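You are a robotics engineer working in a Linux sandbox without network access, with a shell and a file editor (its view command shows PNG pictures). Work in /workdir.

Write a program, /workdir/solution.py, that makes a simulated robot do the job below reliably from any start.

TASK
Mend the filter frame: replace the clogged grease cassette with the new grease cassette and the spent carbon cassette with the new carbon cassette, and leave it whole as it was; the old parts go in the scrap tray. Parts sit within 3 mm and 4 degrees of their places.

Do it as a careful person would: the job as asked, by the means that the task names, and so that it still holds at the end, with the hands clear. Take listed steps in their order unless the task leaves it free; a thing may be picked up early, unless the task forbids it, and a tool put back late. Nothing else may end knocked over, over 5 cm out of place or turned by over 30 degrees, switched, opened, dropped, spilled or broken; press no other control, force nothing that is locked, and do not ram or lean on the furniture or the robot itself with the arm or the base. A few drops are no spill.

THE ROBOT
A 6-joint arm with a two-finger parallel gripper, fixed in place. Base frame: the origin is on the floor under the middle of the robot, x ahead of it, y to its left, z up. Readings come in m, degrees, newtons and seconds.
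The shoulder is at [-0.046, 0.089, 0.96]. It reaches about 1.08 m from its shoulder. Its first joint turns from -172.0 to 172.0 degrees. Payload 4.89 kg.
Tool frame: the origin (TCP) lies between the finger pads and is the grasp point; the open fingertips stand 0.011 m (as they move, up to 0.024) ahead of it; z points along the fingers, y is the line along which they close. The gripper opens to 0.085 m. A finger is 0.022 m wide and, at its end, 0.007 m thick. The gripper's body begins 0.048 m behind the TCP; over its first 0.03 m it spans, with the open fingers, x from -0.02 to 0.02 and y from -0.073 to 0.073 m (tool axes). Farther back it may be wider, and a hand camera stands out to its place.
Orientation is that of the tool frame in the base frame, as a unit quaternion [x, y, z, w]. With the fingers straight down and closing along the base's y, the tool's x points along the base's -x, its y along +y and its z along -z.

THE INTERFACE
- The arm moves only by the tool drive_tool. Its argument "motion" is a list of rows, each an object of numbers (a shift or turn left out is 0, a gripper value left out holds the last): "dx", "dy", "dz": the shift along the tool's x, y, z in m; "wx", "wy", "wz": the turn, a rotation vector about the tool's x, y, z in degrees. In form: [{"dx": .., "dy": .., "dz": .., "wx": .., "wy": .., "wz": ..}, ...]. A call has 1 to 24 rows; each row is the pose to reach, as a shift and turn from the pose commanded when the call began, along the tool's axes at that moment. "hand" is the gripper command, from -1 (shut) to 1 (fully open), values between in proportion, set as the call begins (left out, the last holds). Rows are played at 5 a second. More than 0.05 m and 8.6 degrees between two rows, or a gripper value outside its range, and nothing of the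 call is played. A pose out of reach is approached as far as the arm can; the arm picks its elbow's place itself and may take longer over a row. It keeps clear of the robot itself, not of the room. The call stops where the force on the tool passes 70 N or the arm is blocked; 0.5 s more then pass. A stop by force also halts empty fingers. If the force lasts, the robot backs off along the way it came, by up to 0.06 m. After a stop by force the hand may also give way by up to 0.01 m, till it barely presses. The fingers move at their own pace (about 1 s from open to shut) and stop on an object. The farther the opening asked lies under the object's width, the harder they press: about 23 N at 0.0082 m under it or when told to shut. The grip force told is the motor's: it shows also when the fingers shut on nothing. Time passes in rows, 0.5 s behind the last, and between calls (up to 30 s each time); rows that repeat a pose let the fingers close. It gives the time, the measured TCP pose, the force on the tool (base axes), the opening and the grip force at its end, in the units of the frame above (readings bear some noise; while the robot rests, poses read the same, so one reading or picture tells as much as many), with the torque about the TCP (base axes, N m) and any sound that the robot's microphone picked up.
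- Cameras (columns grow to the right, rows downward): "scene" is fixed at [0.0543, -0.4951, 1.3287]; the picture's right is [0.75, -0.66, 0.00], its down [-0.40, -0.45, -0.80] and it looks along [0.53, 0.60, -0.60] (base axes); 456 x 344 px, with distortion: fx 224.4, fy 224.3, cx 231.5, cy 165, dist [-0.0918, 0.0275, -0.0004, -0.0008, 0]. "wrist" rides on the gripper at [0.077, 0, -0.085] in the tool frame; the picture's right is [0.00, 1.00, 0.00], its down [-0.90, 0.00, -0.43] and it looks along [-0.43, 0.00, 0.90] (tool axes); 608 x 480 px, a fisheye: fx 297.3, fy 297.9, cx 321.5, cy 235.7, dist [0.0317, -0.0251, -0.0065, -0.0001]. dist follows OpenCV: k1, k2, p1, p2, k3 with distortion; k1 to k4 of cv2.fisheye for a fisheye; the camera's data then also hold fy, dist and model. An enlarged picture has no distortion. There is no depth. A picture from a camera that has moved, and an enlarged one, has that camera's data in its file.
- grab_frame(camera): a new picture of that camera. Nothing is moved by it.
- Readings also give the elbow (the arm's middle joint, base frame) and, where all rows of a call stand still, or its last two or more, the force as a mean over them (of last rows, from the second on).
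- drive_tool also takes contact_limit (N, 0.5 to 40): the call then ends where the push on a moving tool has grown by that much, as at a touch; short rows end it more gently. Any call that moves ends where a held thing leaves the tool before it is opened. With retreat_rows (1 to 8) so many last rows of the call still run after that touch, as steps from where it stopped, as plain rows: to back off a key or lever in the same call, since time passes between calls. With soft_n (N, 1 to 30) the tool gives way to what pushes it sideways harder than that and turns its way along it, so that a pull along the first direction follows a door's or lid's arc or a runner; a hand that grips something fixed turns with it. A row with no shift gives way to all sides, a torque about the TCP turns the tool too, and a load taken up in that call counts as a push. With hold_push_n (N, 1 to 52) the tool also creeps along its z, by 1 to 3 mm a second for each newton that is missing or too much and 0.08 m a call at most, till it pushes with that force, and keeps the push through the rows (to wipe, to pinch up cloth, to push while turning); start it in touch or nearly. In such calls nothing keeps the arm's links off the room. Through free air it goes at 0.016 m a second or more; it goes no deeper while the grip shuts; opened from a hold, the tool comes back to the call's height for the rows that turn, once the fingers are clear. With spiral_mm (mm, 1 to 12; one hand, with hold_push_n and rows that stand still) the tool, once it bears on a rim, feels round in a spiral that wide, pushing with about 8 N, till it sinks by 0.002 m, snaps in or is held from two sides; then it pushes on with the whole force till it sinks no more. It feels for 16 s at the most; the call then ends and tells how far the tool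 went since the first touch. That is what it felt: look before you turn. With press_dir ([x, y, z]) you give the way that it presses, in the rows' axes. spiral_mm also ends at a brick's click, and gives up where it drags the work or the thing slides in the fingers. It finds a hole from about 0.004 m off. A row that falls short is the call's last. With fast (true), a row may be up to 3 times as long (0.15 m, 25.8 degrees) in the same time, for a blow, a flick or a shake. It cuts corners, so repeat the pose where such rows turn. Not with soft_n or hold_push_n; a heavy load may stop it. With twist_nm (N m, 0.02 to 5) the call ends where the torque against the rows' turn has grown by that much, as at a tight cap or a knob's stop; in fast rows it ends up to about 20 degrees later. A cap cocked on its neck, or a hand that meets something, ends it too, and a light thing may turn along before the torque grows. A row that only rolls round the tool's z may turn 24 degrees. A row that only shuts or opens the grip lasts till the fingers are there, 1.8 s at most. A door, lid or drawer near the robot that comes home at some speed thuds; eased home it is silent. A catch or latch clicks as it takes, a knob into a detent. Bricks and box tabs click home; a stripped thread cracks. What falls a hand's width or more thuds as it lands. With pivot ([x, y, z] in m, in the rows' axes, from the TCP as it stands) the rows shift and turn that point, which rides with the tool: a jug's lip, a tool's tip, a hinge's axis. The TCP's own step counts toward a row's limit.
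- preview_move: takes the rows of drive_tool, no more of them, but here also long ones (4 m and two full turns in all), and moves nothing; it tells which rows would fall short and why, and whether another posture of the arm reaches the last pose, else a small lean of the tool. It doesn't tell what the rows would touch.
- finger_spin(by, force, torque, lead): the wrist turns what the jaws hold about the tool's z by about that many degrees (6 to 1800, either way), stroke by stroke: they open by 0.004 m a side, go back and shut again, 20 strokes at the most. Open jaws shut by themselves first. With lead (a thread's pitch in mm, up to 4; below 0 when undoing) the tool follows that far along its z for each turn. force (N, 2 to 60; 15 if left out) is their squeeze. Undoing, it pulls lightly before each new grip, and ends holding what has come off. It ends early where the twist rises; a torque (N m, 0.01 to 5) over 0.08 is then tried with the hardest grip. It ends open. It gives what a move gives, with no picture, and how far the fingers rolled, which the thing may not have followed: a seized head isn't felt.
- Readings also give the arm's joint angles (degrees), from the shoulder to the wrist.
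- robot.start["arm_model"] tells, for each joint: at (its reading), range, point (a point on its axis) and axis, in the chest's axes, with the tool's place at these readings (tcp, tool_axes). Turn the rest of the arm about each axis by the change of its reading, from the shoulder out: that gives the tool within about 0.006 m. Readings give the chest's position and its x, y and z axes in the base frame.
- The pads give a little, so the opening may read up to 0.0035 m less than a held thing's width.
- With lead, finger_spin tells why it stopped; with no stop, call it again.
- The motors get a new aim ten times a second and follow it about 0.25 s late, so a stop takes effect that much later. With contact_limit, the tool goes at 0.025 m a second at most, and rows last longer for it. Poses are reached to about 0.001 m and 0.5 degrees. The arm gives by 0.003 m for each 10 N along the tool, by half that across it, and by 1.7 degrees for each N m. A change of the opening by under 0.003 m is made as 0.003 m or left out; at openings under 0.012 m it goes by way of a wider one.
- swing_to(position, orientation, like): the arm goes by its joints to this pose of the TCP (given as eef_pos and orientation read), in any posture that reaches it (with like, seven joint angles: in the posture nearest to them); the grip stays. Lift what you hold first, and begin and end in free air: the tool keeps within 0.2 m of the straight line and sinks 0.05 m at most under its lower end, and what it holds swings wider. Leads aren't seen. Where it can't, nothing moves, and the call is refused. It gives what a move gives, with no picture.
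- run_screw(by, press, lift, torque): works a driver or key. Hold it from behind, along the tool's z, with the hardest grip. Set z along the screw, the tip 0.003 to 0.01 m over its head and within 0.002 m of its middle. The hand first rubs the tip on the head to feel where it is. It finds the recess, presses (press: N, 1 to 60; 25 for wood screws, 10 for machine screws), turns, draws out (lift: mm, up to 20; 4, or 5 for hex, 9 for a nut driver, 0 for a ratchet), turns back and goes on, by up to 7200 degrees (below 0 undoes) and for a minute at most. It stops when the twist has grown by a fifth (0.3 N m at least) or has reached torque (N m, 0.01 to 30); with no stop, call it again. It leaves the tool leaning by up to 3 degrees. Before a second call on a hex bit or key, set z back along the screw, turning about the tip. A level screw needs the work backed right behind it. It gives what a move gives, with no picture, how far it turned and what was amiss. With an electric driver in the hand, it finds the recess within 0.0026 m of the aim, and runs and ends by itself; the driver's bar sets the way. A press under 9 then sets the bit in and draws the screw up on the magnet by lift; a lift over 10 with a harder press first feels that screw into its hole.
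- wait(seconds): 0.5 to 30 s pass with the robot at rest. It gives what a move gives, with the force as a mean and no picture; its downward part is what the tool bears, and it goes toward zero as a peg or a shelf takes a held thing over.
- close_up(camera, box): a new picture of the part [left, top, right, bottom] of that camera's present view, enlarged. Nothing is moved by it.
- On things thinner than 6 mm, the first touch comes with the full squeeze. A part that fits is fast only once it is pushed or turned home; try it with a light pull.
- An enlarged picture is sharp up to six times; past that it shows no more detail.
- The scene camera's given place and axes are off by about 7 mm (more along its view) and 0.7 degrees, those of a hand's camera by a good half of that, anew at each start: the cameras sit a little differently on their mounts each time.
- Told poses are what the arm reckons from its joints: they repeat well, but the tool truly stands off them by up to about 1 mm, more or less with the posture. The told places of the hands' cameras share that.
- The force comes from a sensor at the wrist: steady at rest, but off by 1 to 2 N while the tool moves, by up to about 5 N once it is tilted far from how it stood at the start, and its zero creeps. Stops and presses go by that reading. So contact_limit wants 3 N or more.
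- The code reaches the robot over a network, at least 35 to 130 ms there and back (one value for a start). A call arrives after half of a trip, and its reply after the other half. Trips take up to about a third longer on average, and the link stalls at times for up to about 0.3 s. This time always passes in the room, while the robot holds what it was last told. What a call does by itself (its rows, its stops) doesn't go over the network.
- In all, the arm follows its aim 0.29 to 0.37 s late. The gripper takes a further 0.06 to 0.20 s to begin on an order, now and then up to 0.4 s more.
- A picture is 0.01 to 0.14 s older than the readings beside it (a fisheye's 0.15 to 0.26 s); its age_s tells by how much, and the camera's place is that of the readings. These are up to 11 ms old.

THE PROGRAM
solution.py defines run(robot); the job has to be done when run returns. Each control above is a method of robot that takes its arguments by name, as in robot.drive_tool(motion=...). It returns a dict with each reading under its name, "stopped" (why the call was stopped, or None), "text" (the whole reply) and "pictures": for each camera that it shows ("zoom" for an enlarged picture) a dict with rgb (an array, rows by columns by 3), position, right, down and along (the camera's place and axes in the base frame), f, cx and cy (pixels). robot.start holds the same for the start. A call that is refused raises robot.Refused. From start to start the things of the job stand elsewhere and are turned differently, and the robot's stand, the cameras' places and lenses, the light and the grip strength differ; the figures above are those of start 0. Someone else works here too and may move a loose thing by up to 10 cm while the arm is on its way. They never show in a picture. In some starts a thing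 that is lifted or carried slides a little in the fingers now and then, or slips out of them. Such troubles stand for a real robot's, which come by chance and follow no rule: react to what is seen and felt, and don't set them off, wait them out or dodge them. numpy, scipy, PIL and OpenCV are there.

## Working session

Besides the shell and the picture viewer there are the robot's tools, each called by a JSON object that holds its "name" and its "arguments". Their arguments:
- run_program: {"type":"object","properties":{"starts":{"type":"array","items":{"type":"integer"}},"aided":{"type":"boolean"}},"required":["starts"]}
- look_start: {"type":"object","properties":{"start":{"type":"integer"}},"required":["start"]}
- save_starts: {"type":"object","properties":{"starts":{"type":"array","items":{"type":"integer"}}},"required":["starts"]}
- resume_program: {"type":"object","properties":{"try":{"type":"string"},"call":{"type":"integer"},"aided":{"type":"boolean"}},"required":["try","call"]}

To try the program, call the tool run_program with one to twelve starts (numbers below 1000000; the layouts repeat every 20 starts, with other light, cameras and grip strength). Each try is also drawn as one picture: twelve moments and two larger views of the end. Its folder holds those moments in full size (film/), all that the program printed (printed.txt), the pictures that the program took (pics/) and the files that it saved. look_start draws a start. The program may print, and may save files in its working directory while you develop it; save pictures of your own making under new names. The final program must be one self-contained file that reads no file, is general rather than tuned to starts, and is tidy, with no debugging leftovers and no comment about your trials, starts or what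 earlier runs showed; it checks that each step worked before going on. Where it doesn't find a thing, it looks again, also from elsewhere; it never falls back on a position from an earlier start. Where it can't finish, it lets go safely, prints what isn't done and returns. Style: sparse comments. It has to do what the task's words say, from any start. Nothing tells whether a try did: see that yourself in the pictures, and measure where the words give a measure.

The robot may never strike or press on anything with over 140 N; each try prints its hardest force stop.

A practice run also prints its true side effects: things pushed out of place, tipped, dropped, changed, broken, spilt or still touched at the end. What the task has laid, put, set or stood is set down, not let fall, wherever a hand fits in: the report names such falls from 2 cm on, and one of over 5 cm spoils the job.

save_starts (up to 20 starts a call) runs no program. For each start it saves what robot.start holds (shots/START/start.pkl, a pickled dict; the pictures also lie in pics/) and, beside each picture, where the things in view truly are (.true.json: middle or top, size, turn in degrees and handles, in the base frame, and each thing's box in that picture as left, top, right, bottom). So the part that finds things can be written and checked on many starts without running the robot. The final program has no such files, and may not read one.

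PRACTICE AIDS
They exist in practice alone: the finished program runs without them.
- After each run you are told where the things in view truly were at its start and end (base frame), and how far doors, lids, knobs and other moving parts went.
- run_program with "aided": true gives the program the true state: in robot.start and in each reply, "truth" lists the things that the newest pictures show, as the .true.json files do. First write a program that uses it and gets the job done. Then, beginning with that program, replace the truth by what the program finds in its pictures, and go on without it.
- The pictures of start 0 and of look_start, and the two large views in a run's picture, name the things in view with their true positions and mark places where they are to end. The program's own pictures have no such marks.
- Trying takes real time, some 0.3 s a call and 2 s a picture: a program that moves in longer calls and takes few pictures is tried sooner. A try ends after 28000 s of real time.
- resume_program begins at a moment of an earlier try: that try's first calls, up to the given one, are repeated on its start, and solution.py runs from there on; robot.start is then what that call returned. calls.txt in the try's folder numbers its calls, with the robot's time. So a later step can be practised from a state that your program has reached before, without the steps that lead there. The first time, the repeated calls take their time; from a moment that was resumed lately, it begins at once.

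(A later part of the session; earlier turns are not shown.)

View /workdir/pics/all_scene.png

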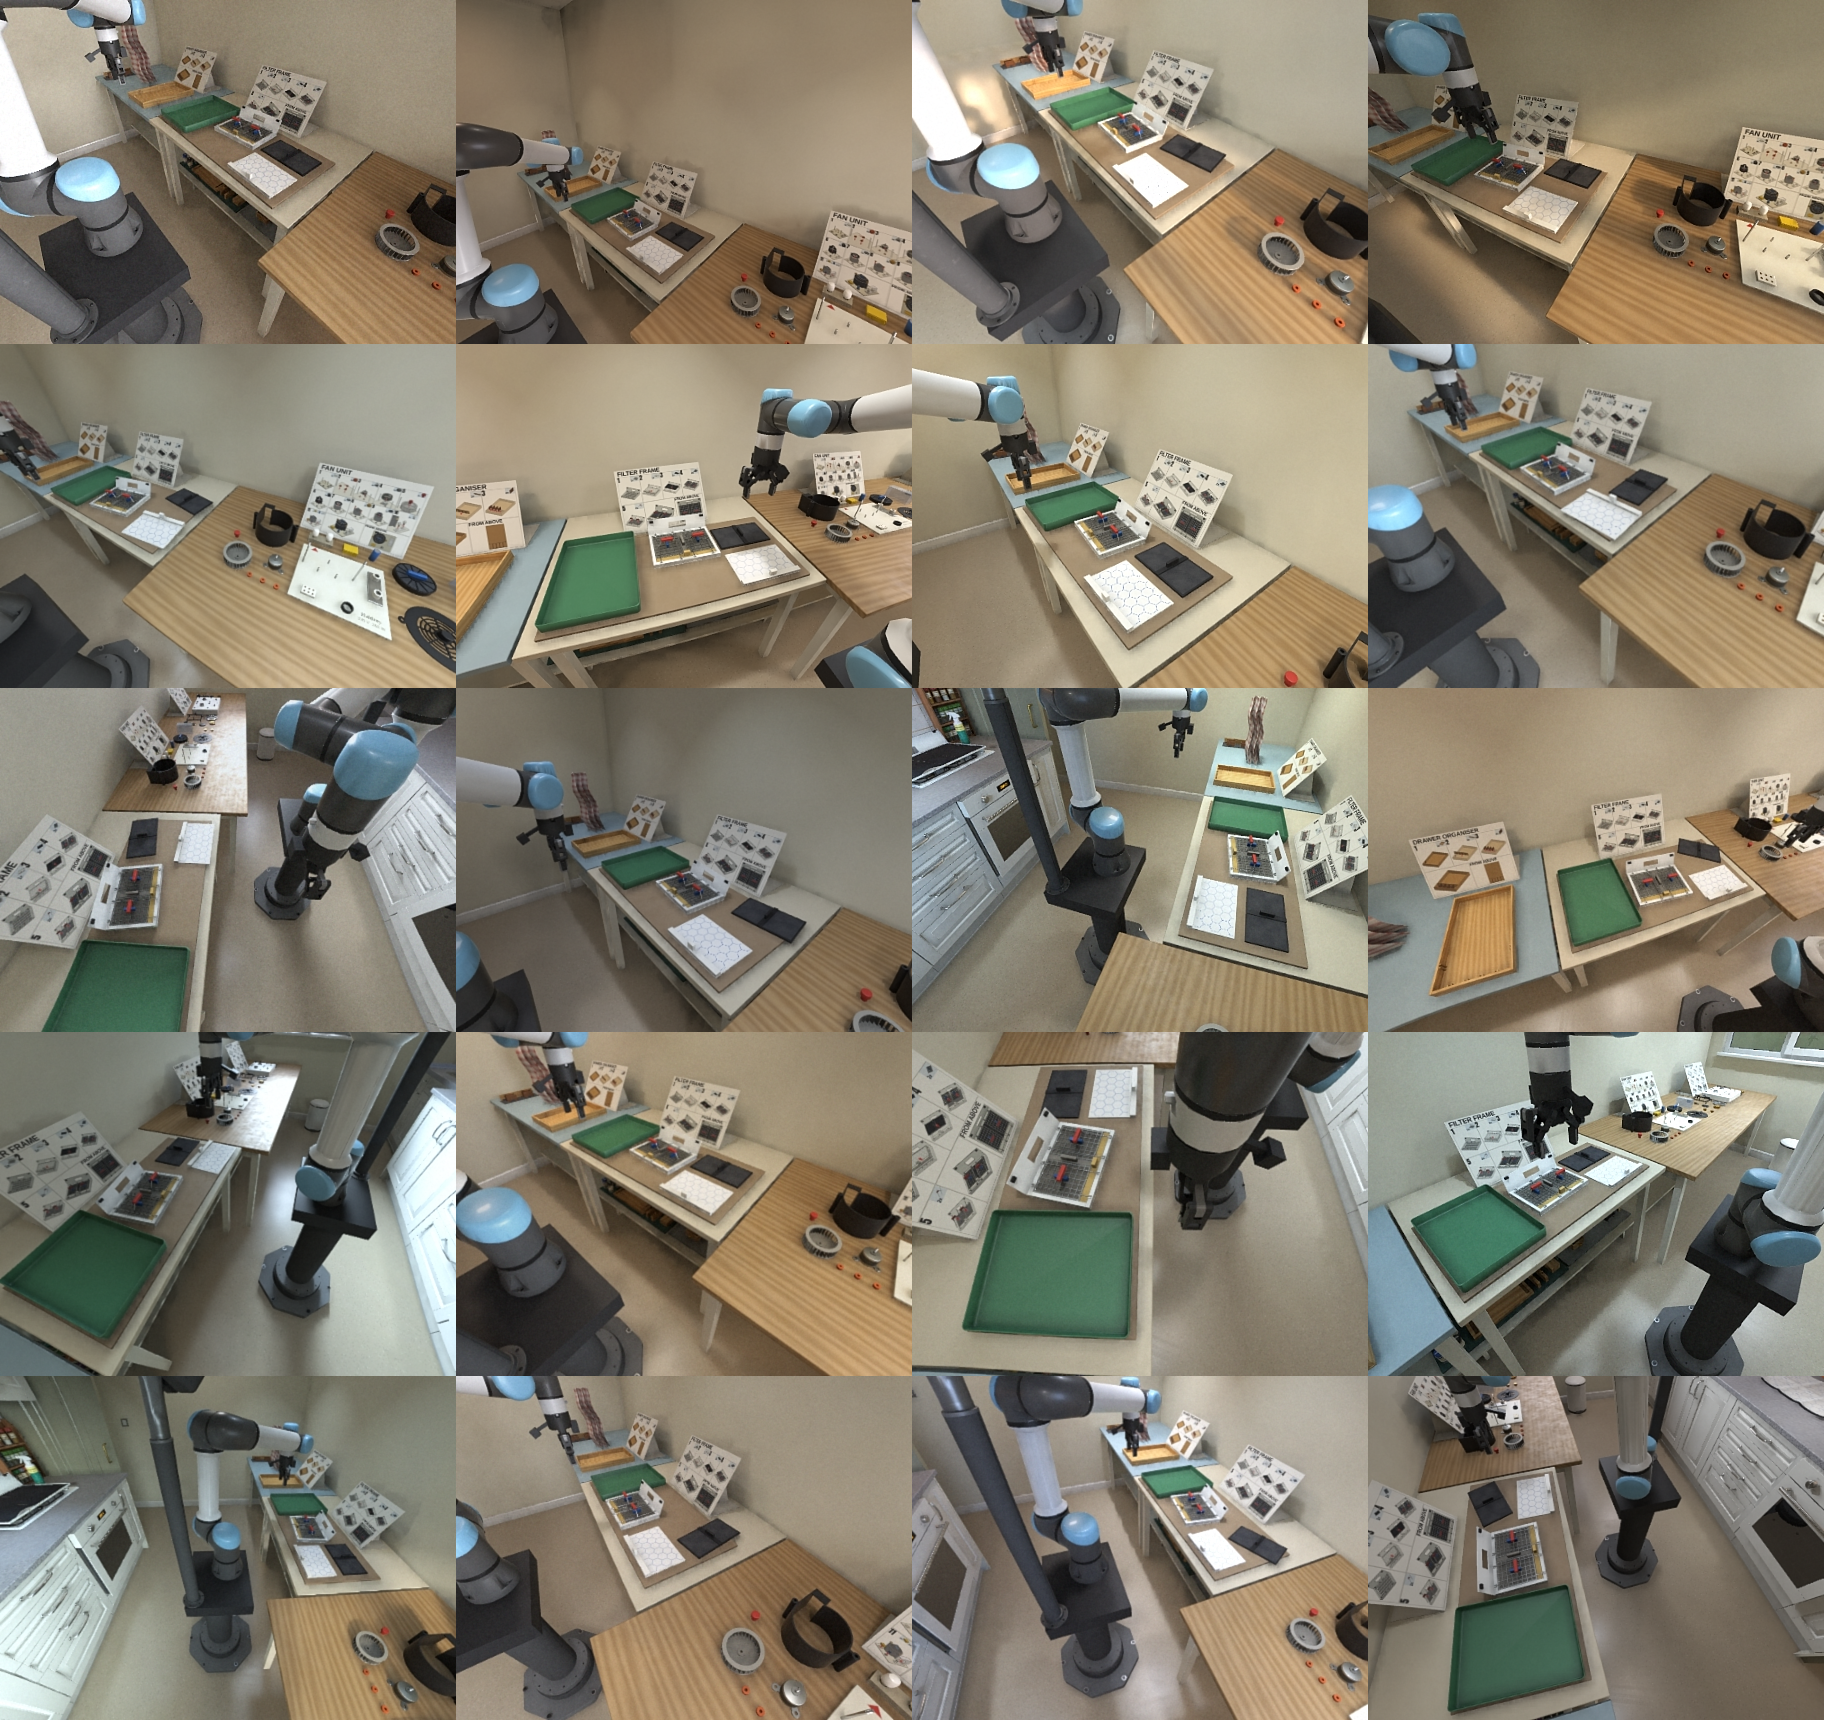

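```bash
mkdir -p /workdir/dev; cd /workdir; cat > dev/base.py <<'E'
import pickle
import numpy as np
import cv2
from scipy.spatial.transform import Rotation as Rot

DOWN = np.diag([-1.0, 1.0, -1.0])


def rz(deg):
    return Rot.from_euler('z', deg, degrees=True).as_matrix()


def ry(deg):
    return Rot.from_euler('y', deg, degrees=True).as_matrix()


def rx(deg):
    return Rot.from_euler('x', deg, degrees=True).as_matrix()


class Arm:
    def __init__(self, robot):
        self.robot = robot
        self.take(robot.start)
        self.cp, self.cR = self.p.copy(), self.R.copy()
        self.shots = []

    def take(self, r):
        self.r = r
        self.p = np.array(r['eef_pos'], float)
        self.R = Rot.from_quat(r['orientation']).as_matrix()
        self.f = np.array(r['force'], float)
        self.w = r['width']
        return r

    def rows(self, poses):
        out = []
        for p, R in poses:
            d = self.cR.T @ (p - self.cp)
            w = Rot.from_matrix(self.cR.T @ R).as_rotvec(degrees=True)
            out.append(dict(zip(('dx', 'dy', 'dz', 'wx', 'wy', 'wz'), map(float, (*d, *w)))))
        return out

    def go(self, p, R=None, step=0.04, turn=8.0, hold=0, **kw):
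        p = np.array(p, float)
        R = self.cR if R is None else R
        w = Rot.from_matrix(self.cR.T @ R).as_rotvec()
        n = int(max(1, np.ceil(np.linalg.norm(p - self.cp) / step), np.ceil(np.degrees(np.linalg.norm(w)) / turn)))
        poses = [(self.cp + (p - self.cp) * k / n, self.cR @ Rot.from_rotvec(w * k / n).as_matrix()) for k in range(1, n + 1)]
        poses += [poses[-1]] * hold
        for i in range(0, len(poses), 24):
            part = poses[i:i + 24]
            r = self.take(self.robot.drive_tool(motion=self.rows(part), **kw))
            if r['stopped']:
                self.cp, self.cR = self.p.copy(), self.R.copy()
                break
            self.cp, self.cR = part[-1]
        return r

    def grip(self, width, n=1):
        return self.go(self.cp, hand=float(np.clip(width / 0.085 * 2 - 1, -1, 1)), hold=n - 1)

    def snap(self, name, cam='wrist', box=None):
        r = self.robot.grab_frame(camera=cam) if box is None else self.robot.close_up(camera=cam, box=box)
        pic = r['pictures'][cam if box is None else 'zoom']
        cv2.imwrite(name + '.png', pic['rgb'][:, :, ::-1])
        pickle.dump(dict(pic=pic, p=self.p, R=self.R, truth=r.get('truth')), open(name + '.pkl', 'wb'))
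        return pic

    def say(self, tag=''):
        r = self.r
        print(tag, 't %.1f' % r['t'], np.round(self.p, 4), 'cmd', np.round(self.cp, 4), 'F', self.f, 'T', r['wrist_torque'], 'w', self.w, r['gripper_force'], r['stopped'], r.get('sound', ''))
E
cat > dev/e1.py <<'E'

def run(robot):
    a = Arm(robot)
    print(robot.start.keys())
    print(robot.start.get('truth'))
    F = np.array([0.618, 0.247, 0.752])
    a.go(F + [0, 0, 0.30], DOWN)
    print(a.r['text']); print(a.r.keys(), a.r['pictures'].keys())
    a.snap('top30')
    a.go(F + [-0.04, 0, 0.16], DOWN)
    a.snap('top16')
    a.snap('top16z', box=[150, 60, 490, 340])
    print(a.r['text'])
    a.go(F + [0.02, 0, 0.16], ry(25) @ DOWN)
    a.snap('vert16')
    a.snap('vert16z', box=[150, 60, 490, 340])
    a.go(F + [0.12, 0, 0.28], ry(-35) @ DOWN)
    a.say()
    a.snap('card')
    a.snap('cardz', box=[150, 60, 490, 340])
E
cat dev/base.py dev/e1.py > solution.py
```

```text
(no output)
```

{"name": "run_program", "arguments": {"starts": [17], "aided": true}}

```text
start 17: the program ran to its end; ended at 8 s after 11 calls; force stops 0; side effects: none; picture: runs/003_start17/film.png
truly, at the start (base frame, m): filter frame middle [0.624, 0.247, 0.792], turned -90.0 degrees; new grease cassette middle [0.587, -0.066, 0.771], turned -90.0 degrees; new carbon cassette middle [0.823, -0.121, 0.767], turned 8.0 degrees; backing grid middle [0.618, 0.312, 0.779], turned -90.0 degrees; backing grid middle [0.618, 0.182, 0.779], turned -90.0 degrees; wire retainer middle [0.608, 0.312, 0.795], turned -90.0 degrees; wire retainer middle [0.608, 0.182, 0.795], turned -90.0 degrees; clogged grease cassette middle [0.608, 0.247, 0.775], turned -90.0 degrees; spent carbon cassette middle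 [0.618, 0.247, 0.776], turned -90.0 degrees; scrap top [0.692, 0.544, 0.756], turned -90.0 degrees; brown work board middle [0.692, 0.239, 0.746], turned -90.0 degrees
truly, at the end (base frame, m): filter frame middle [0.624, 0.247, 0.792], turned -90.0 degrees; new grease cassette middle [0.587, -0.066, 0.771], turned -90.0 degrees; new carbon cassette middle [0.823, -0.121, 0.767], turned 8.0 degrees; backing grid middle [0.618, 0.312, 0.779], turned -90.0 degrees; backing grid middle [0.618, 0.182, 0.779], turned -90.0 degrees; wire retainer middle [0.608, 0.312, 0.795], turned -90.0 degrees; wire retainer middle [0.608, 0.182, 0.795], turned -90.0 degrees; clogged grease cassette middle [0.608, 0.247, 0.775], turned -90.0 degrees; spent carbon cassette middle [0.618, 0.247, 0.776], turned -90.0 degrees; scrap top [0.692, 0.544, 0.756], turned -90.0 degrees; brown work board middle [0.692, 0.239, 0.746], turned -90.0 degrees; leaflet middle [1.013, 0.216, 0.873], turned -91.0 degrees; scrap tray middle [0.692, 0.544, 0.772], turned -90.0 degrees
p_z': [0.752, 0.79]}, {'name': 'new carbon cassette', 'centre': [0.823, -0.121, 0.767], 'size': [0.24, 0.138, 0.031], 'yaw': 8.0, 'tilt': 0, 'foot_top_z': [0.752, 0.783]}, {'name': 'backing grid', 'centre': [0.618, 0.312, 0.779], 'size': [0.11, 0.138, 0.021], 'yaw': -90.0, 'tilt': 0, 'foot_top_z': [0.769, 0.79]}, {'name': 'backing grid', 'centre': [0.618, 0.182, 0.779], 'size': [0.11, 0.138, 0.021], 'yaw': -90.0, 'tilt': 0, 'foot_top_z': [0.769, 0.79]}, {'name': 'wire retainer', 'centre': [0.608, 0.312, 0.795], 'size': [0.08, 0.184, 0.043], 'yaw': -90.0, 'tilt': 0, 'foot_top_z': [0.773, 0.816]}, {'name': 'wire retainer', 'centre': [0.608, 0.182, 0.795], 'size': [0.08, 0.184, 0.043], 'yaw': -90.0, 'tilt': 0, 'foot_top_z':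 [0.773, 0.816]}, {'name': 'clogged grease cassette', 'centre': [0.608, 0.247, 0.775], 'size': [0.24, 0.16, 0.038], 'yaw': -90.0, 'tilt': 0, 'foot_top_z': [0.756, 0.794]}, {'name': 'spent carbon cassette', 'centre': [0.618, 0.247, 0.776], 'size': [0.24, 0.138, 0.031], 'yaw': -90.0, 'tilt': 0, 'foot_top_z': [0.761, 0.792]}, {'name': 'scrap', 'top': [0.692, 0.544, 0.756], 'size': [0.284, 0.374], 'yaw': -90.0}, {'name': 'brown work board', 'centre': [0.692, 0.239, 0.746], 'size': [0.92, 0.41, 0.012], 'yaw': -90.0, 'tilt': 0, 'foot_top_z': [0.74, 0.752]}]
t: 1.9
eef_pos: [0.6177, 0.2475, 1.0525]
orientation: [0.0, 1.0, -0.001, -0.002]
force: [0.4, 0.1, -0.4]
wrist_torque: [0.0, 0.07, 0.03]
width: 0.0853
gripper_force: 0.0
joint angles: [11.3, 15.2, 0.0, 85.8, 100.8, 90.1, 11.2]
elbow: [0.1679, 0.0289, 1.3699]
joints allow a turn about the tool's z of: [160.0, -180.0]
chest position: [0.0001, -0.0, 0.9599]
chest axes: [[1.0, 0.0, -0.0001], [0.0, 1.0, 0.0], [0.0001, 0.0, 1.0]]
dict_keys(['stopped', 'text', 't', 'eef_pos', 'orientation', 'force', 'wrist_torque', 'width', 'gripper_force', 'joint angles', 'elbow', "joints allow a turn about the tool's z of", 'chest position', 'chest axes', 'truth', 'pictures']) dict_keys([])
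t: 3.4
eef_pos: [0.5778, 0.2473, 0.912]
orientation: [-0.001, 1.0, -0.001, -0.001]
force: [0.6, -0.3, 0.1]
wrist_torque: [0.06, 0.1, 0.02]
width: 0.0853
gripper_force: 0.1
joint angles: [12.1, 17.5, 0.0, 105.0, 122.4, 90.1, 12.0]
elbow: [0.184, 0.034, 1.3651]
joints allow a turn about the tool's z of: [160.0, -180.0]
chest position: [0.0, -0.0, 0.9599]
chest axes: [[1.0, 0.0, 0.0], [0.0, 1.0, 0.0], [0.0, 0.0, 1.0]]
 t 7.4 [0.7378 0.2472 1.033 ] cmd [0.738 0.247 1.032] F [ 0.3  1.4 -1.7] T [-0.18, -0.1, -0.12] w 0.0853 0.1 None
```

```bash
cd /workdir; ls -R runs/003_start17; cat runs/003_start17/calls.txt | cut -c1-200
```

```text
runs/003_start17:
calls.txt
card.pkl
card.png
cardz.pkl
cardz.png
film
film.png
pics
printed.txt
solution.py
top16.pkl
top16.png
top16z.pkl
top16z.png
top30.pkl
top30.png
vert16.pkl
vert16.png
vert16z.pkl
vert16z.png

runs/003_start17/film:
00_0s.png
01_0s.png
02_0s.png
03_5s.png
04_5s.png
05_5s.png
06_5s.png
07_5s.png
08_5s.png
09_8s.png
10_8s.png
11_8s.png

runs/003_start17/pics:
000_scene.json
000_scene.png
000_wrist.json
000_wrist.png
002_wrist.json
002_wrist.png
004_wrist.json
004_wrist.png
005_zoom.json
005_zoom.png
008_wrist.json
008_wrist.png
009_zoom.json
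009_zoom.png
011_wrist.json
011_wrist.png
012_zoom.json
012_zoom.png
1 1.9 s drive_tool
2 1.9 s grab_frame
3 3.4 s drive_tool
4 3.5 s grab_frame
5 3.5 s close_up
6 5.0 s drive_tool
7 5.1 s grab_frame
8 5.1 s close_up
9 7.4 s drive_tool
10 7.5 s grab_frame
11 7.5 s close_up
```

View /workdir/runs/003_start17/top16.png

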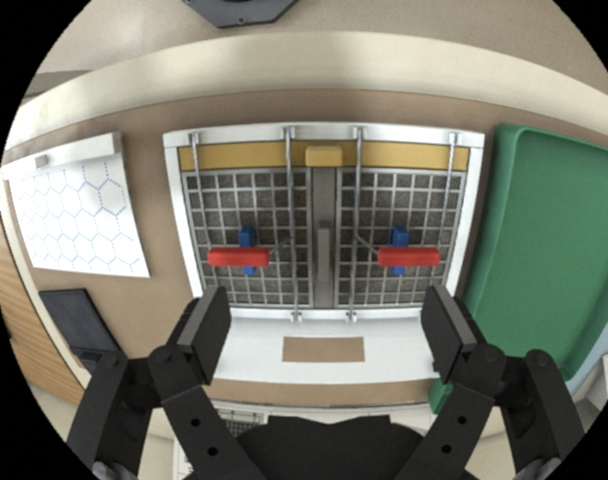

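View /workdir/runs/003_start17/top16z.png

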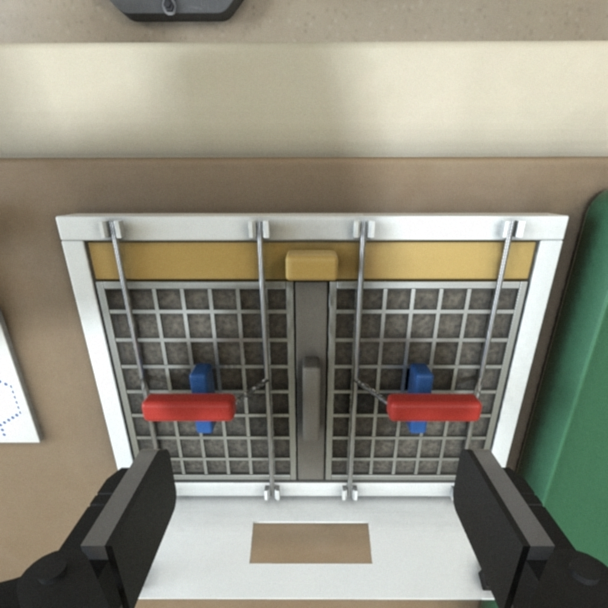

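View /workdir/runs/003_start17/cardz.png

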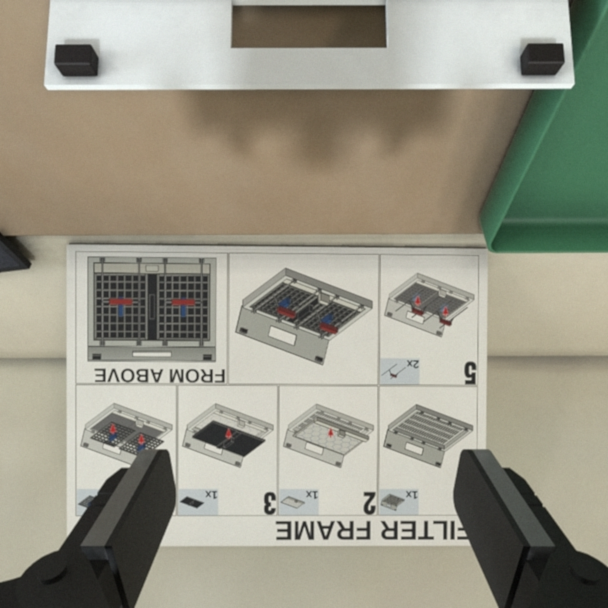

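View /workdir/runs/003_start17/card.png

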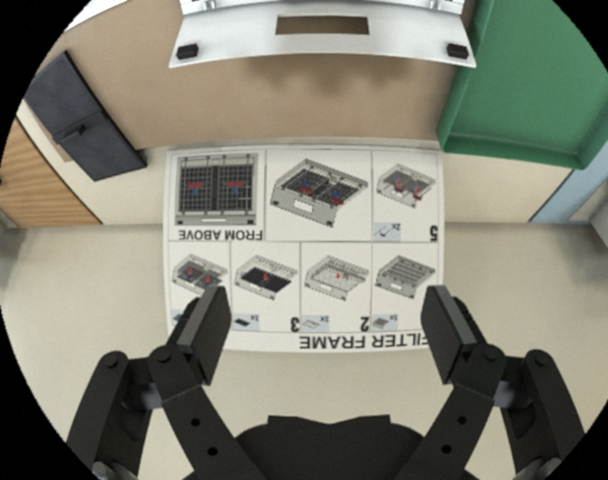

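```bash
cd /workdir; cat > dev/e2.py <<'E'

def run(robot):
    a = Arm(robot)
    F = np.array([0.618, 0.247, 0.752])
    a.go(F + [0.12, 0, 0.28], ry(-35) @ DOWN)
    a.go(F + [0.20, 0, 0.25], ry(-35) @ DOWN)
    a.snap('card')
    a.snap('cardz1', box=[130, 130, 330, 330])
    a.snap('cardz2', box=[300, 130, 500, 330])
    a.go(F + [0.20, 0, 0.30], ry(-45) @ DOWN)
    a.snap('cardb')
    a.snap('cardz3', box=[150, 130, 330, 310])
    a.snap('cardz4', box=[300, 130, 480, 310])
    a.go(F + [0, 0, 0.25], DOWN)
    for k, (yaw, tilt, off) in enumerate([(0, -25, [-0.10, 0.0, 0.10]), (0, -25, [-0.06, 0.065, 0.11]), (0, 20, [0.0, 0.065, 0.12]), (90, -20, [0, -0.08, 0.13]), (-90, -20, [0, 0.08, 0.13]), (150, -10, [0.02, -0.02, 0.16])]):
        R = rz(yaw) @ ry(tilt) @ DOWN
        a.go(F + [off[0], off[1], 0.22], R)
        a.go(F + off, R)
        a.say()
        a.snap(f'v{k}')
        a.snap(f'v{k}z', box=[170, 40, 470, 340])
        a.go(F + [off[0], off[1], 0.22], R)
    a.go(F + [0, 0, 0.25], DOWN)
    a.go([0.55, -0.066, 0.90], DOWN)
    a.snap('g'); a.snap('gz', box=[120, 40, 520, 340])
    a.go([0.78, -0.12, 0.90], DOWN)
    a.snap('c'); a.snap('cz', box=[120, 40, 520, 340])
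E
cat dev/base.py dev/e2.py > solution.py
```

```text
(no output)
```

{"name": "run_program", "arguments": {"starts": [17], "aided": true}}

```text
start 17: the program ran to its end; ended at 42 s after 47 calls; force stops 0; side effects: none; picture: runs/004_start17/film.png
truly, at the start (base frame, m): filter frame middle [0.624, 0.247, 0.792], turned -90.0 degrees; new grease cassette middle [0.587, -0.066, 0.771], turned -90.0 degrees; new carbon cassette middle [0.823, -0.121, 0.767], turned 8.0 degrees; backing grid middle [0.618, 0.312, 0.779], turned -90.0 degrees; backing grid middle [0.618, 0.182, 0.779], turned -90.0 degrees; wire retainer middle [0.608, 0.312, 0.795], turned -90.0 degrees; wire retainer middle [0.608, 0.182, 0.795], turned -90.0 degrees; clogged grease cassette middle [0.608, 0.247, 0.775], turned -90.0 degrees; spent carbon cassette middle [0.618, 0.247, 0.776], turned -90.0 degrees; scrap top [0.692, 0.544, 0.756], turned -90.0 degrees; brown work board middle [0.692, 0.239, 0.746], turned -90.0 degrees
truly, at the end (base frame, m): filter frame middle [0.624, 0.247, 0.792], turned -90.0 degrees; new grease cassette middle [0.587, -0.066, 0.771], turned -90.0 degrees; new carbon cassette middle [0.823, -0.121, 0.767], turned 8.0 degrees; backing grid middle [0.618, 0.312, 0.779], turned -90.0 degrees; backing grid middle [0.618, 0.182, 0.779], turned -90.0 degrees; wire retainer middle [0.608, 0.312, 0.795], turned -90.0 degrees; wire retainer middle [0.608, 0.182, 0.795], turned -90.0 degrees; clogged grease cassette middle [0.608, 0.247, 0.775], turned -90.0 degrees; spent carbon cassette middle [0.618, 0.247, 0.776], turned -90.0 degrees; scrap top [0.692, 0.544, 0.756], turned -90.0 degrees; brown work board middle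 [0.692, 0.239, 0.746], turned -90.0 degrees; scrap tray middle [0.692, 0.544, 0.772], turned -90.0 degrees
 t 9.9 [0.5183 0.2471 0.852 ] cmd [0.518 0.247 0.852] F [ 0.5  0.5 -1.2] T [-0.08, -0.02, -0.02] w 0.0853 0.1 None 
 t 13.7 [0.5584 0.3121 0.8624] cmd [0.558 0.312 0.862] F [ 0.2  1.1 -0.8] T [-0.15, -0.01, -0.05] w 0.0853 0.0 None 
 t 18.2 [0.6182 0.3122 0.8727] cmd [0.618 0.312 0.872] F [-0.4 -0.9  0.7] T [0.11, -0.09, -0.03] w 0.0853 0.1 None 
 t 24.2 [0.6183 0.1672 0.8816] cmd [0.618 0.167 0.882] F [0.4 1.4 0.3] T [-0.22, 0.03, -0.01] w 0.0853 0.0 None 
 t 32.3 [0.6184 0.3272 0.882 ] cmd [0.618 0.327 0.882] F [-0.1 -1.  -0.1] T [0.13, -0.01, 0.09] w 0.0853 0.1 None 
 t 37.4 [0.6278 0.2621 0.9123] cmd [0.638 0.227 0.912] F [-0.5 -0.2  0.7] T [0.02, -0.07, 0.04] w 0.0853 0.1 None
```

```bash
cd /workdir; cat > dev/mos.py <<'E'
import sys,cv2,numpy as np
out,cols,size=sys.argv[1],int(sys.argv[2]),int(sys.argv[3])
ims=[]
for f in sys.argv[4:]:
    rot=f.endswith('^')
    im=cv2.imread(f.rstrip('^'))
    if rot: im=im[::-1,::-1]
    s=size/im.shape[1]
    ims.append(cv2.resize(im,None,fx=s,fy=s,interpolation=cv2.INTER_CUBIC if s>1 else cv2.INTER_AREA))
H=max(i.shape[0] for i in ims)
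ims=[np.pad(i[:, :size],((0,H-i.shape[0]),(0,size-i[:, :size].shape[1]),(0,0))) for i in ims]
while len(ims)%cols: ims.append(np.zeros_like(ims[0]))
cv2.imwrite(out,np.vstack([np.hstack(ims[i:i+cols]) for i in range(0,len(ims),cols)]))
E
R=runs/004_start17; python3 dev/mos.py pics/m1.png 2 700 $R/cardz2.png^ $R/cardz1.png^ $R/cardz4.png^ $R/cardz3.png^; python3 dev/mos.py pics/m2.png 3 608 $R/v?z.png; python3 dev/mos.py pics/m3.png 2 608 $R/gz.png $R/cz.png
```

```text
(no output)
```

View /workdir/pics/m1.png

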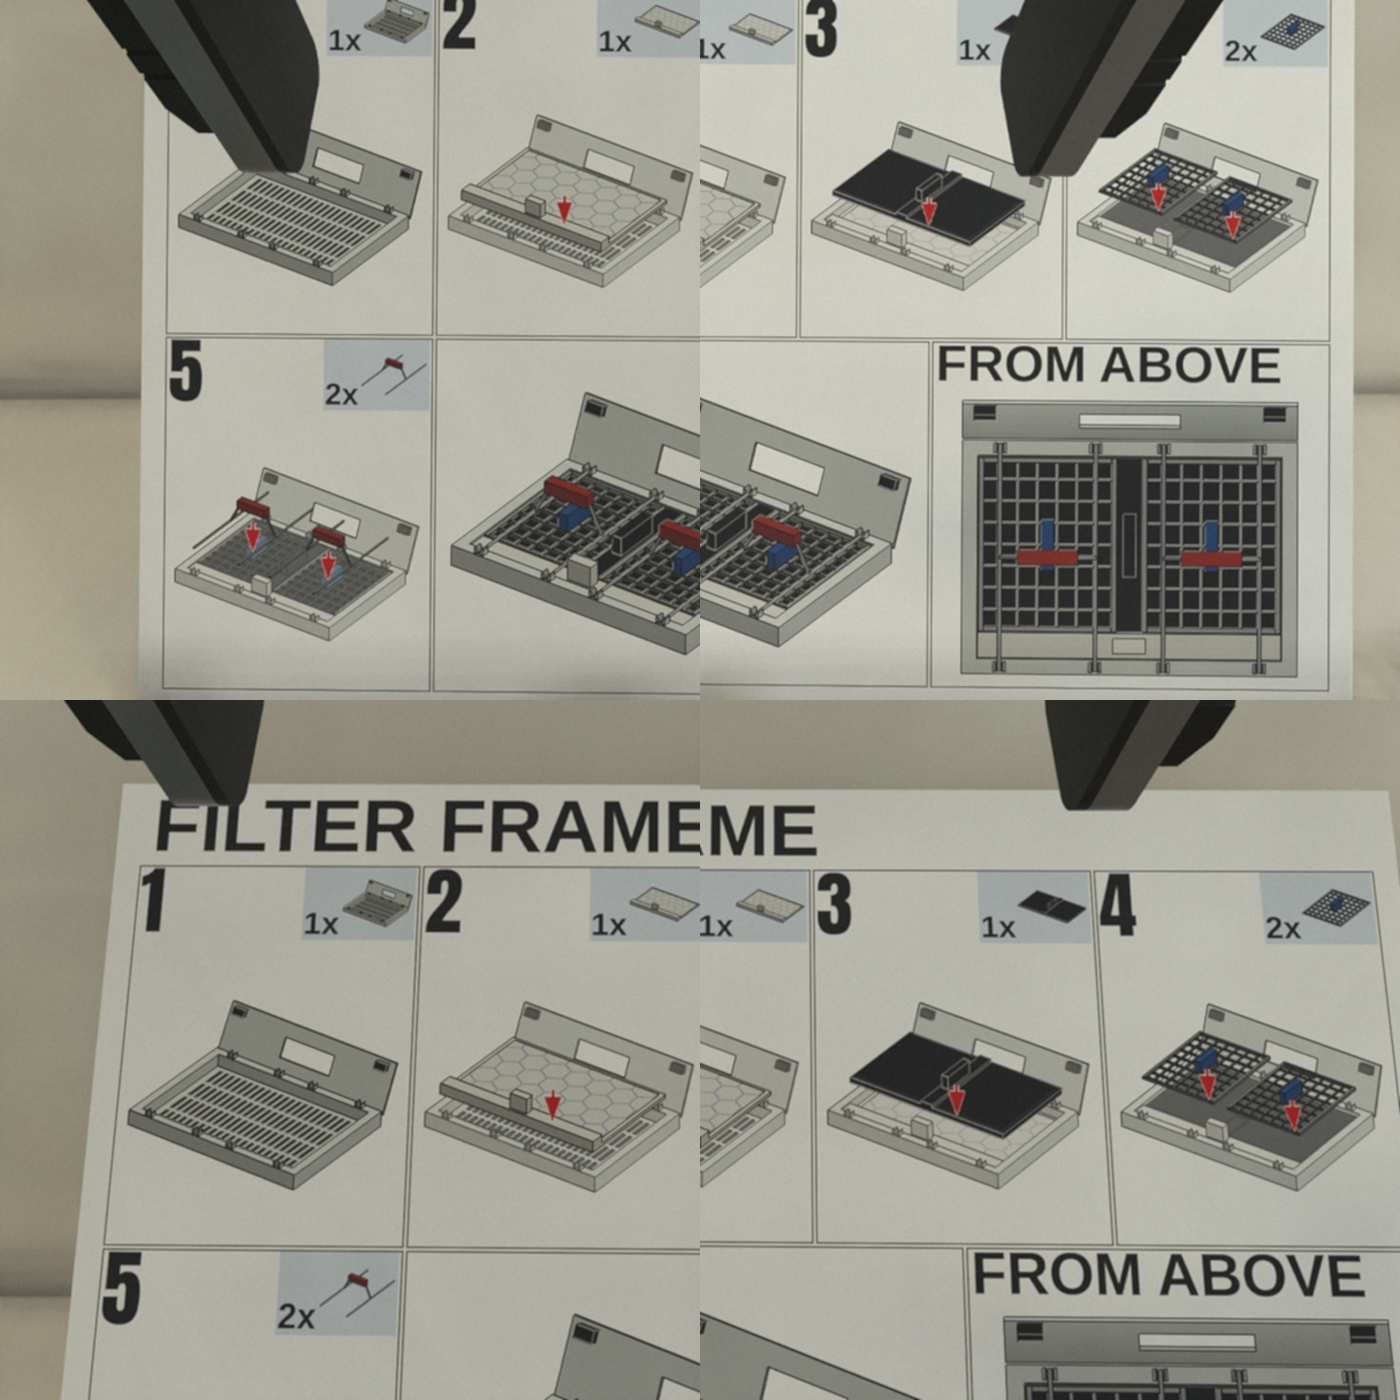

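View /workdir/pics/m2.png

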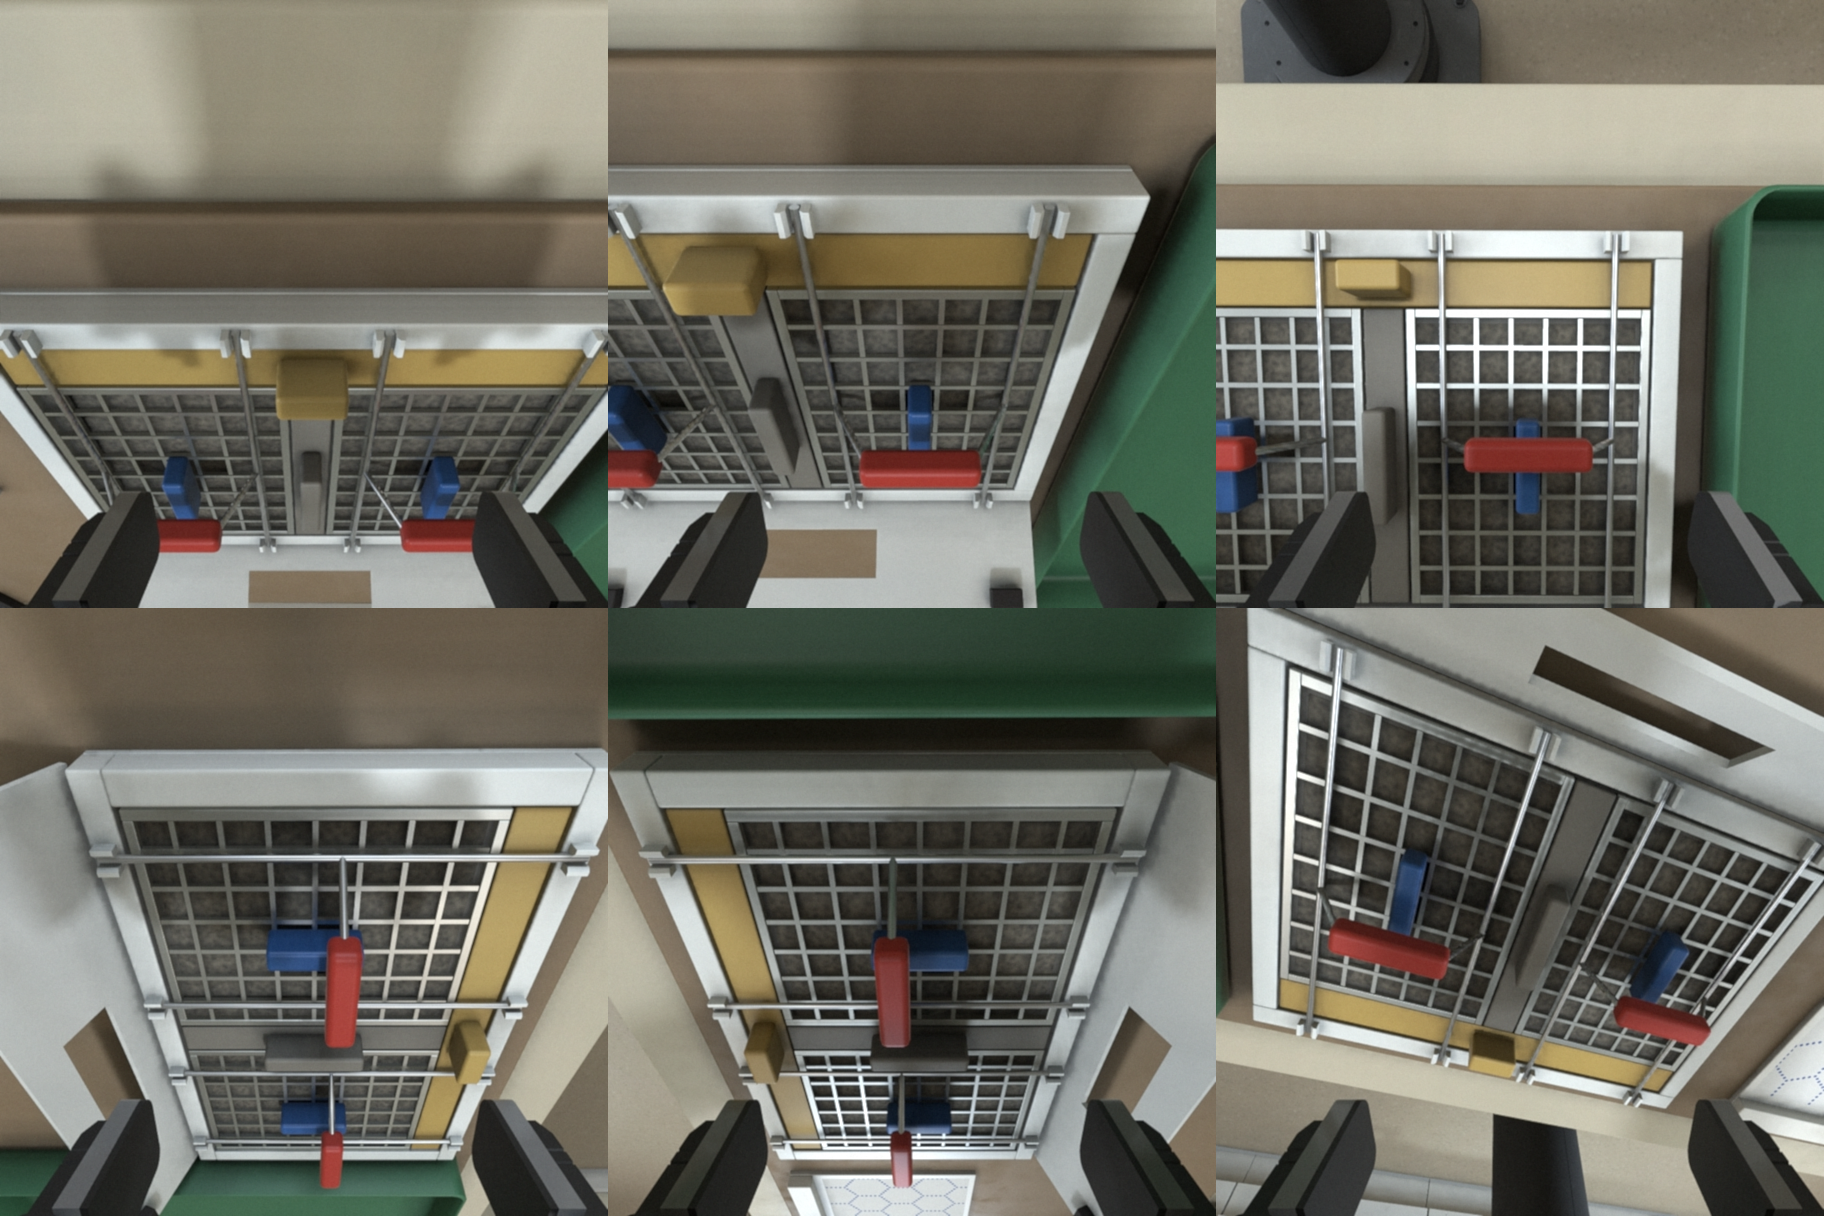

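View /workdir/pics/m3.png

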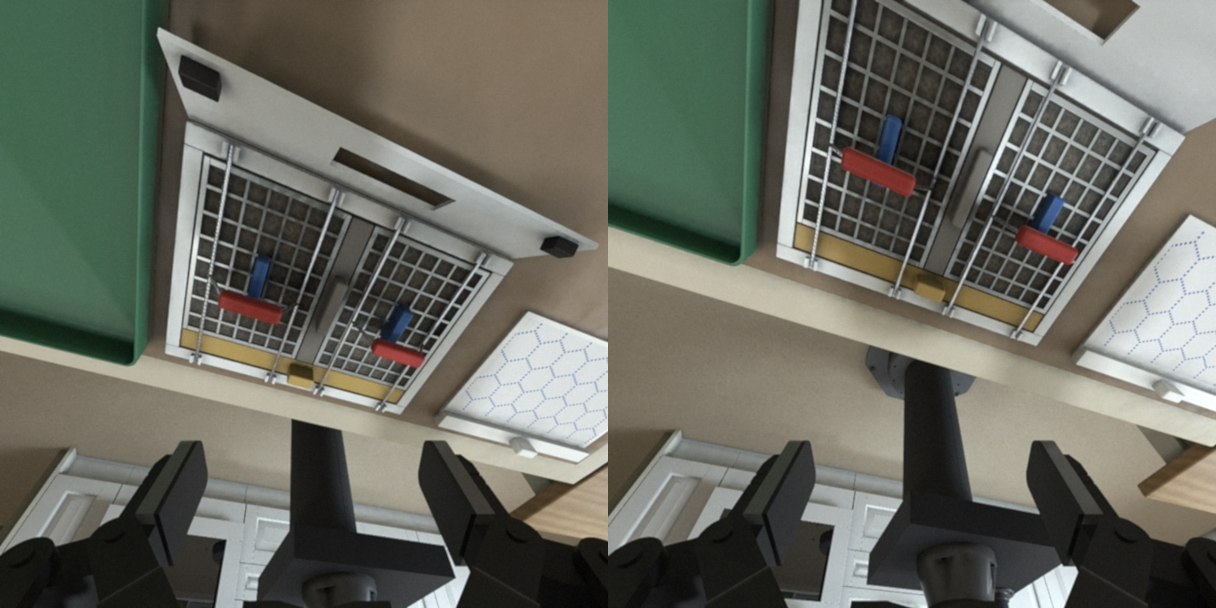

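```bash
cd /workdir; cat > dev/base.py <<'E'
import pickle
import numpy as np
import cv2
from scipy.spatial.transform import Rotation as Rot

DOWN = np.diag([-1.0, 1.0, -1.0])


def rz(deg):
    return Rot.from_euler('z', deg, degrees=True).as_matrix()


def ry(deg):
    return Rot.from_euler('y', deg, degrees=True).as_matrix()


def rx(deg):
    return Rot.from_euler('x', deg, degrees=True).as_matrix()


class Arm:
    def __init__(self, robot):
        self.robot = robot
        self.take(robot.start)
        self.cp, self.cR = self.p.copy(), self.R.copy()

    def take(self, r):
        self.r = r
        self.p = np.array(r['eef_pos'], float)
        self.R = Rot.from_quat(r['orientation']).as_matrix()
        self.f = np.array(r['force'], float)
        self.w = r['width']
        return r

    def rows(self, poses):
        out = []
        for p, R in poses:
            d = self.cR.T @ (p - self.cp)
            w = Rot.from_matrix(self.cR.T @ R).as_rotvec(degrees=True)
            out.append(dict(zip(('dx', 'dy', 'dz', 'wx', 'wy', 'wz'), map(float, (*d, *w)))))
        return out

    def go(self, p, R=None, step=0.04, turn=8.0, hold=0, **kw):
        p = np.array(p, float)
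        R = self.cR if R is None else R
        y0, y1 = [np.degrees(np.arctan2(-M[0, 1], M[1, 1])) for M in (self.cR, R)]
        T0, T1 = rz(-y0) @ self.cR, rz(-y1) @ R
        w = Rot.from_matrix(T1 @ T0.T).as_rotvec()
        n = int(max(1, np.ceil(np.linalg.norm(p - self.cp) / step), np.ceil(np.hypot(y1 - y0, np.degrees(np.linalg.norm(w))) / turn)))
        poses = [(self.cp + (p - self.cp) * k / n, rz(y0 + (y1 - y0) * k / n) @ Rot.from_rotvec(w * k / n).as_matrix() @ T0) for k in range(1, n + 1)]
        poses += [poses[-1]] * hold
        for i in range(0, len(poses), 20):
            part = poses[i:i + 20]
            r = self.take(self.robot.drive_tool(motion=self.rows(part), **kw))
            if r['stopped']:
                self.cp, self.cR = self.p.copy(), self.R.copy()
                break
            self.cp, self.cR = part[-1]
            if np.linalg.norm(self.cp - self.p) > 0.02:
                print(r['text'])
                raise RuntimeError('short')
        return r

    def grip(self, width, n=1):
        return self.go(self.cp, hand=float(np.clip(width / 0.085 * 2 - 1, -1, 1)), hold=n - 1)

    def snap(self, name, cam='wrist', box=None):
        r = self.robot.grab_frame(camera=cam) if box is None else self.robot.close_up(camera=cam, box=box)
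        pic = r['pictures'][cam if box is None else 'zoom']
        cv2.imwrite(name + '.png', pic['rgb'][:, :, ::-1])
        pickle.dump(dict(pic=pic, p=self.p, R=self.R, w=self.w, truth=r.get('truth')), open(name + '.pkl', 'wb'))
        self.truth = r.get('truth')
        return pic

    def tell(self, *names):
        for t in self.truth or []:
            if any(n in t['name'] for n in names):
                print('    ', t['name'], t.get('centre'), t.get('yaw'), t.get('tilt'), t.get('foot_top_z'))

    def say(self, tag=''):
        r = self.r
        print(tag, 't %.1f' % r['t'], np.round(self.p, 4), 'cmd', np.round(self.cp, 4), 'F', self.f, 'T', r['wrist_torque'], 'w', self.w, r['gripper_force'], r['stopped'], {k: v for k, v in r.items() if 'sound' in k or 'hear' in k} or '')
E
cat > dev/e3.py <<'E'

def run(robot):
    a = Arm(robot)
    F = np.array([0.608, 0.247, 0.0])
    a.go([0.66, 0.24, 1.22], ry(20) @ DOWN)
    a.snap('over0')
    a.go([0.62, -0.15, 1.22], ry(20) @ DOWN)
    a.snap('over1')
    a.go([0.55, -0.066, 0.92], DOWN)
    a.snap('g'); a.snap('gz', box=[120, 40, 520, 340])
    a.go([0.78, -0.12, 0.92], DOWN)
    a.snap('c'); a.snap('cz', box=[120, 40, 520, 340])
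    P = F + [0, 0.065, 0]
    a.go(P + [0, 0, 0.92], rz(90) @ DOWN, hand=-0.1)
    a.go(P + [0, 0, 0.818], step=0.02)
    a.say('at')
    a.snap('r0')
    a.grip(0)
    a.say('grip')
    print(a.r['text'])
    a.snap('r1')
    for k in range(8):
        a.go(a.cp + [0, 0, 0.002], hold=2)
        a.say('pull')
        if k in (3, 7):
            a.snap(f'r2_{k}'); a.tell('frame', 'retainer')
    a.go(a.cp + [0, 0, 0.03], hold=2)
    a.say('up')
    a.snap('r3'); a.tell('frame', 'retainer')
    a.go(P + [0, 0, 0.826])
    for k in range(12):
        a.go(a.cp - [0, 0, 0.0015], hold=2)
        a.say('push')
    print(a.r['text'])
    a.snap('r4'); a.tell('frame', 'retainer')
E
cat dev/base.py dev/e3.py > solution.py
```

```text
(no output)
```

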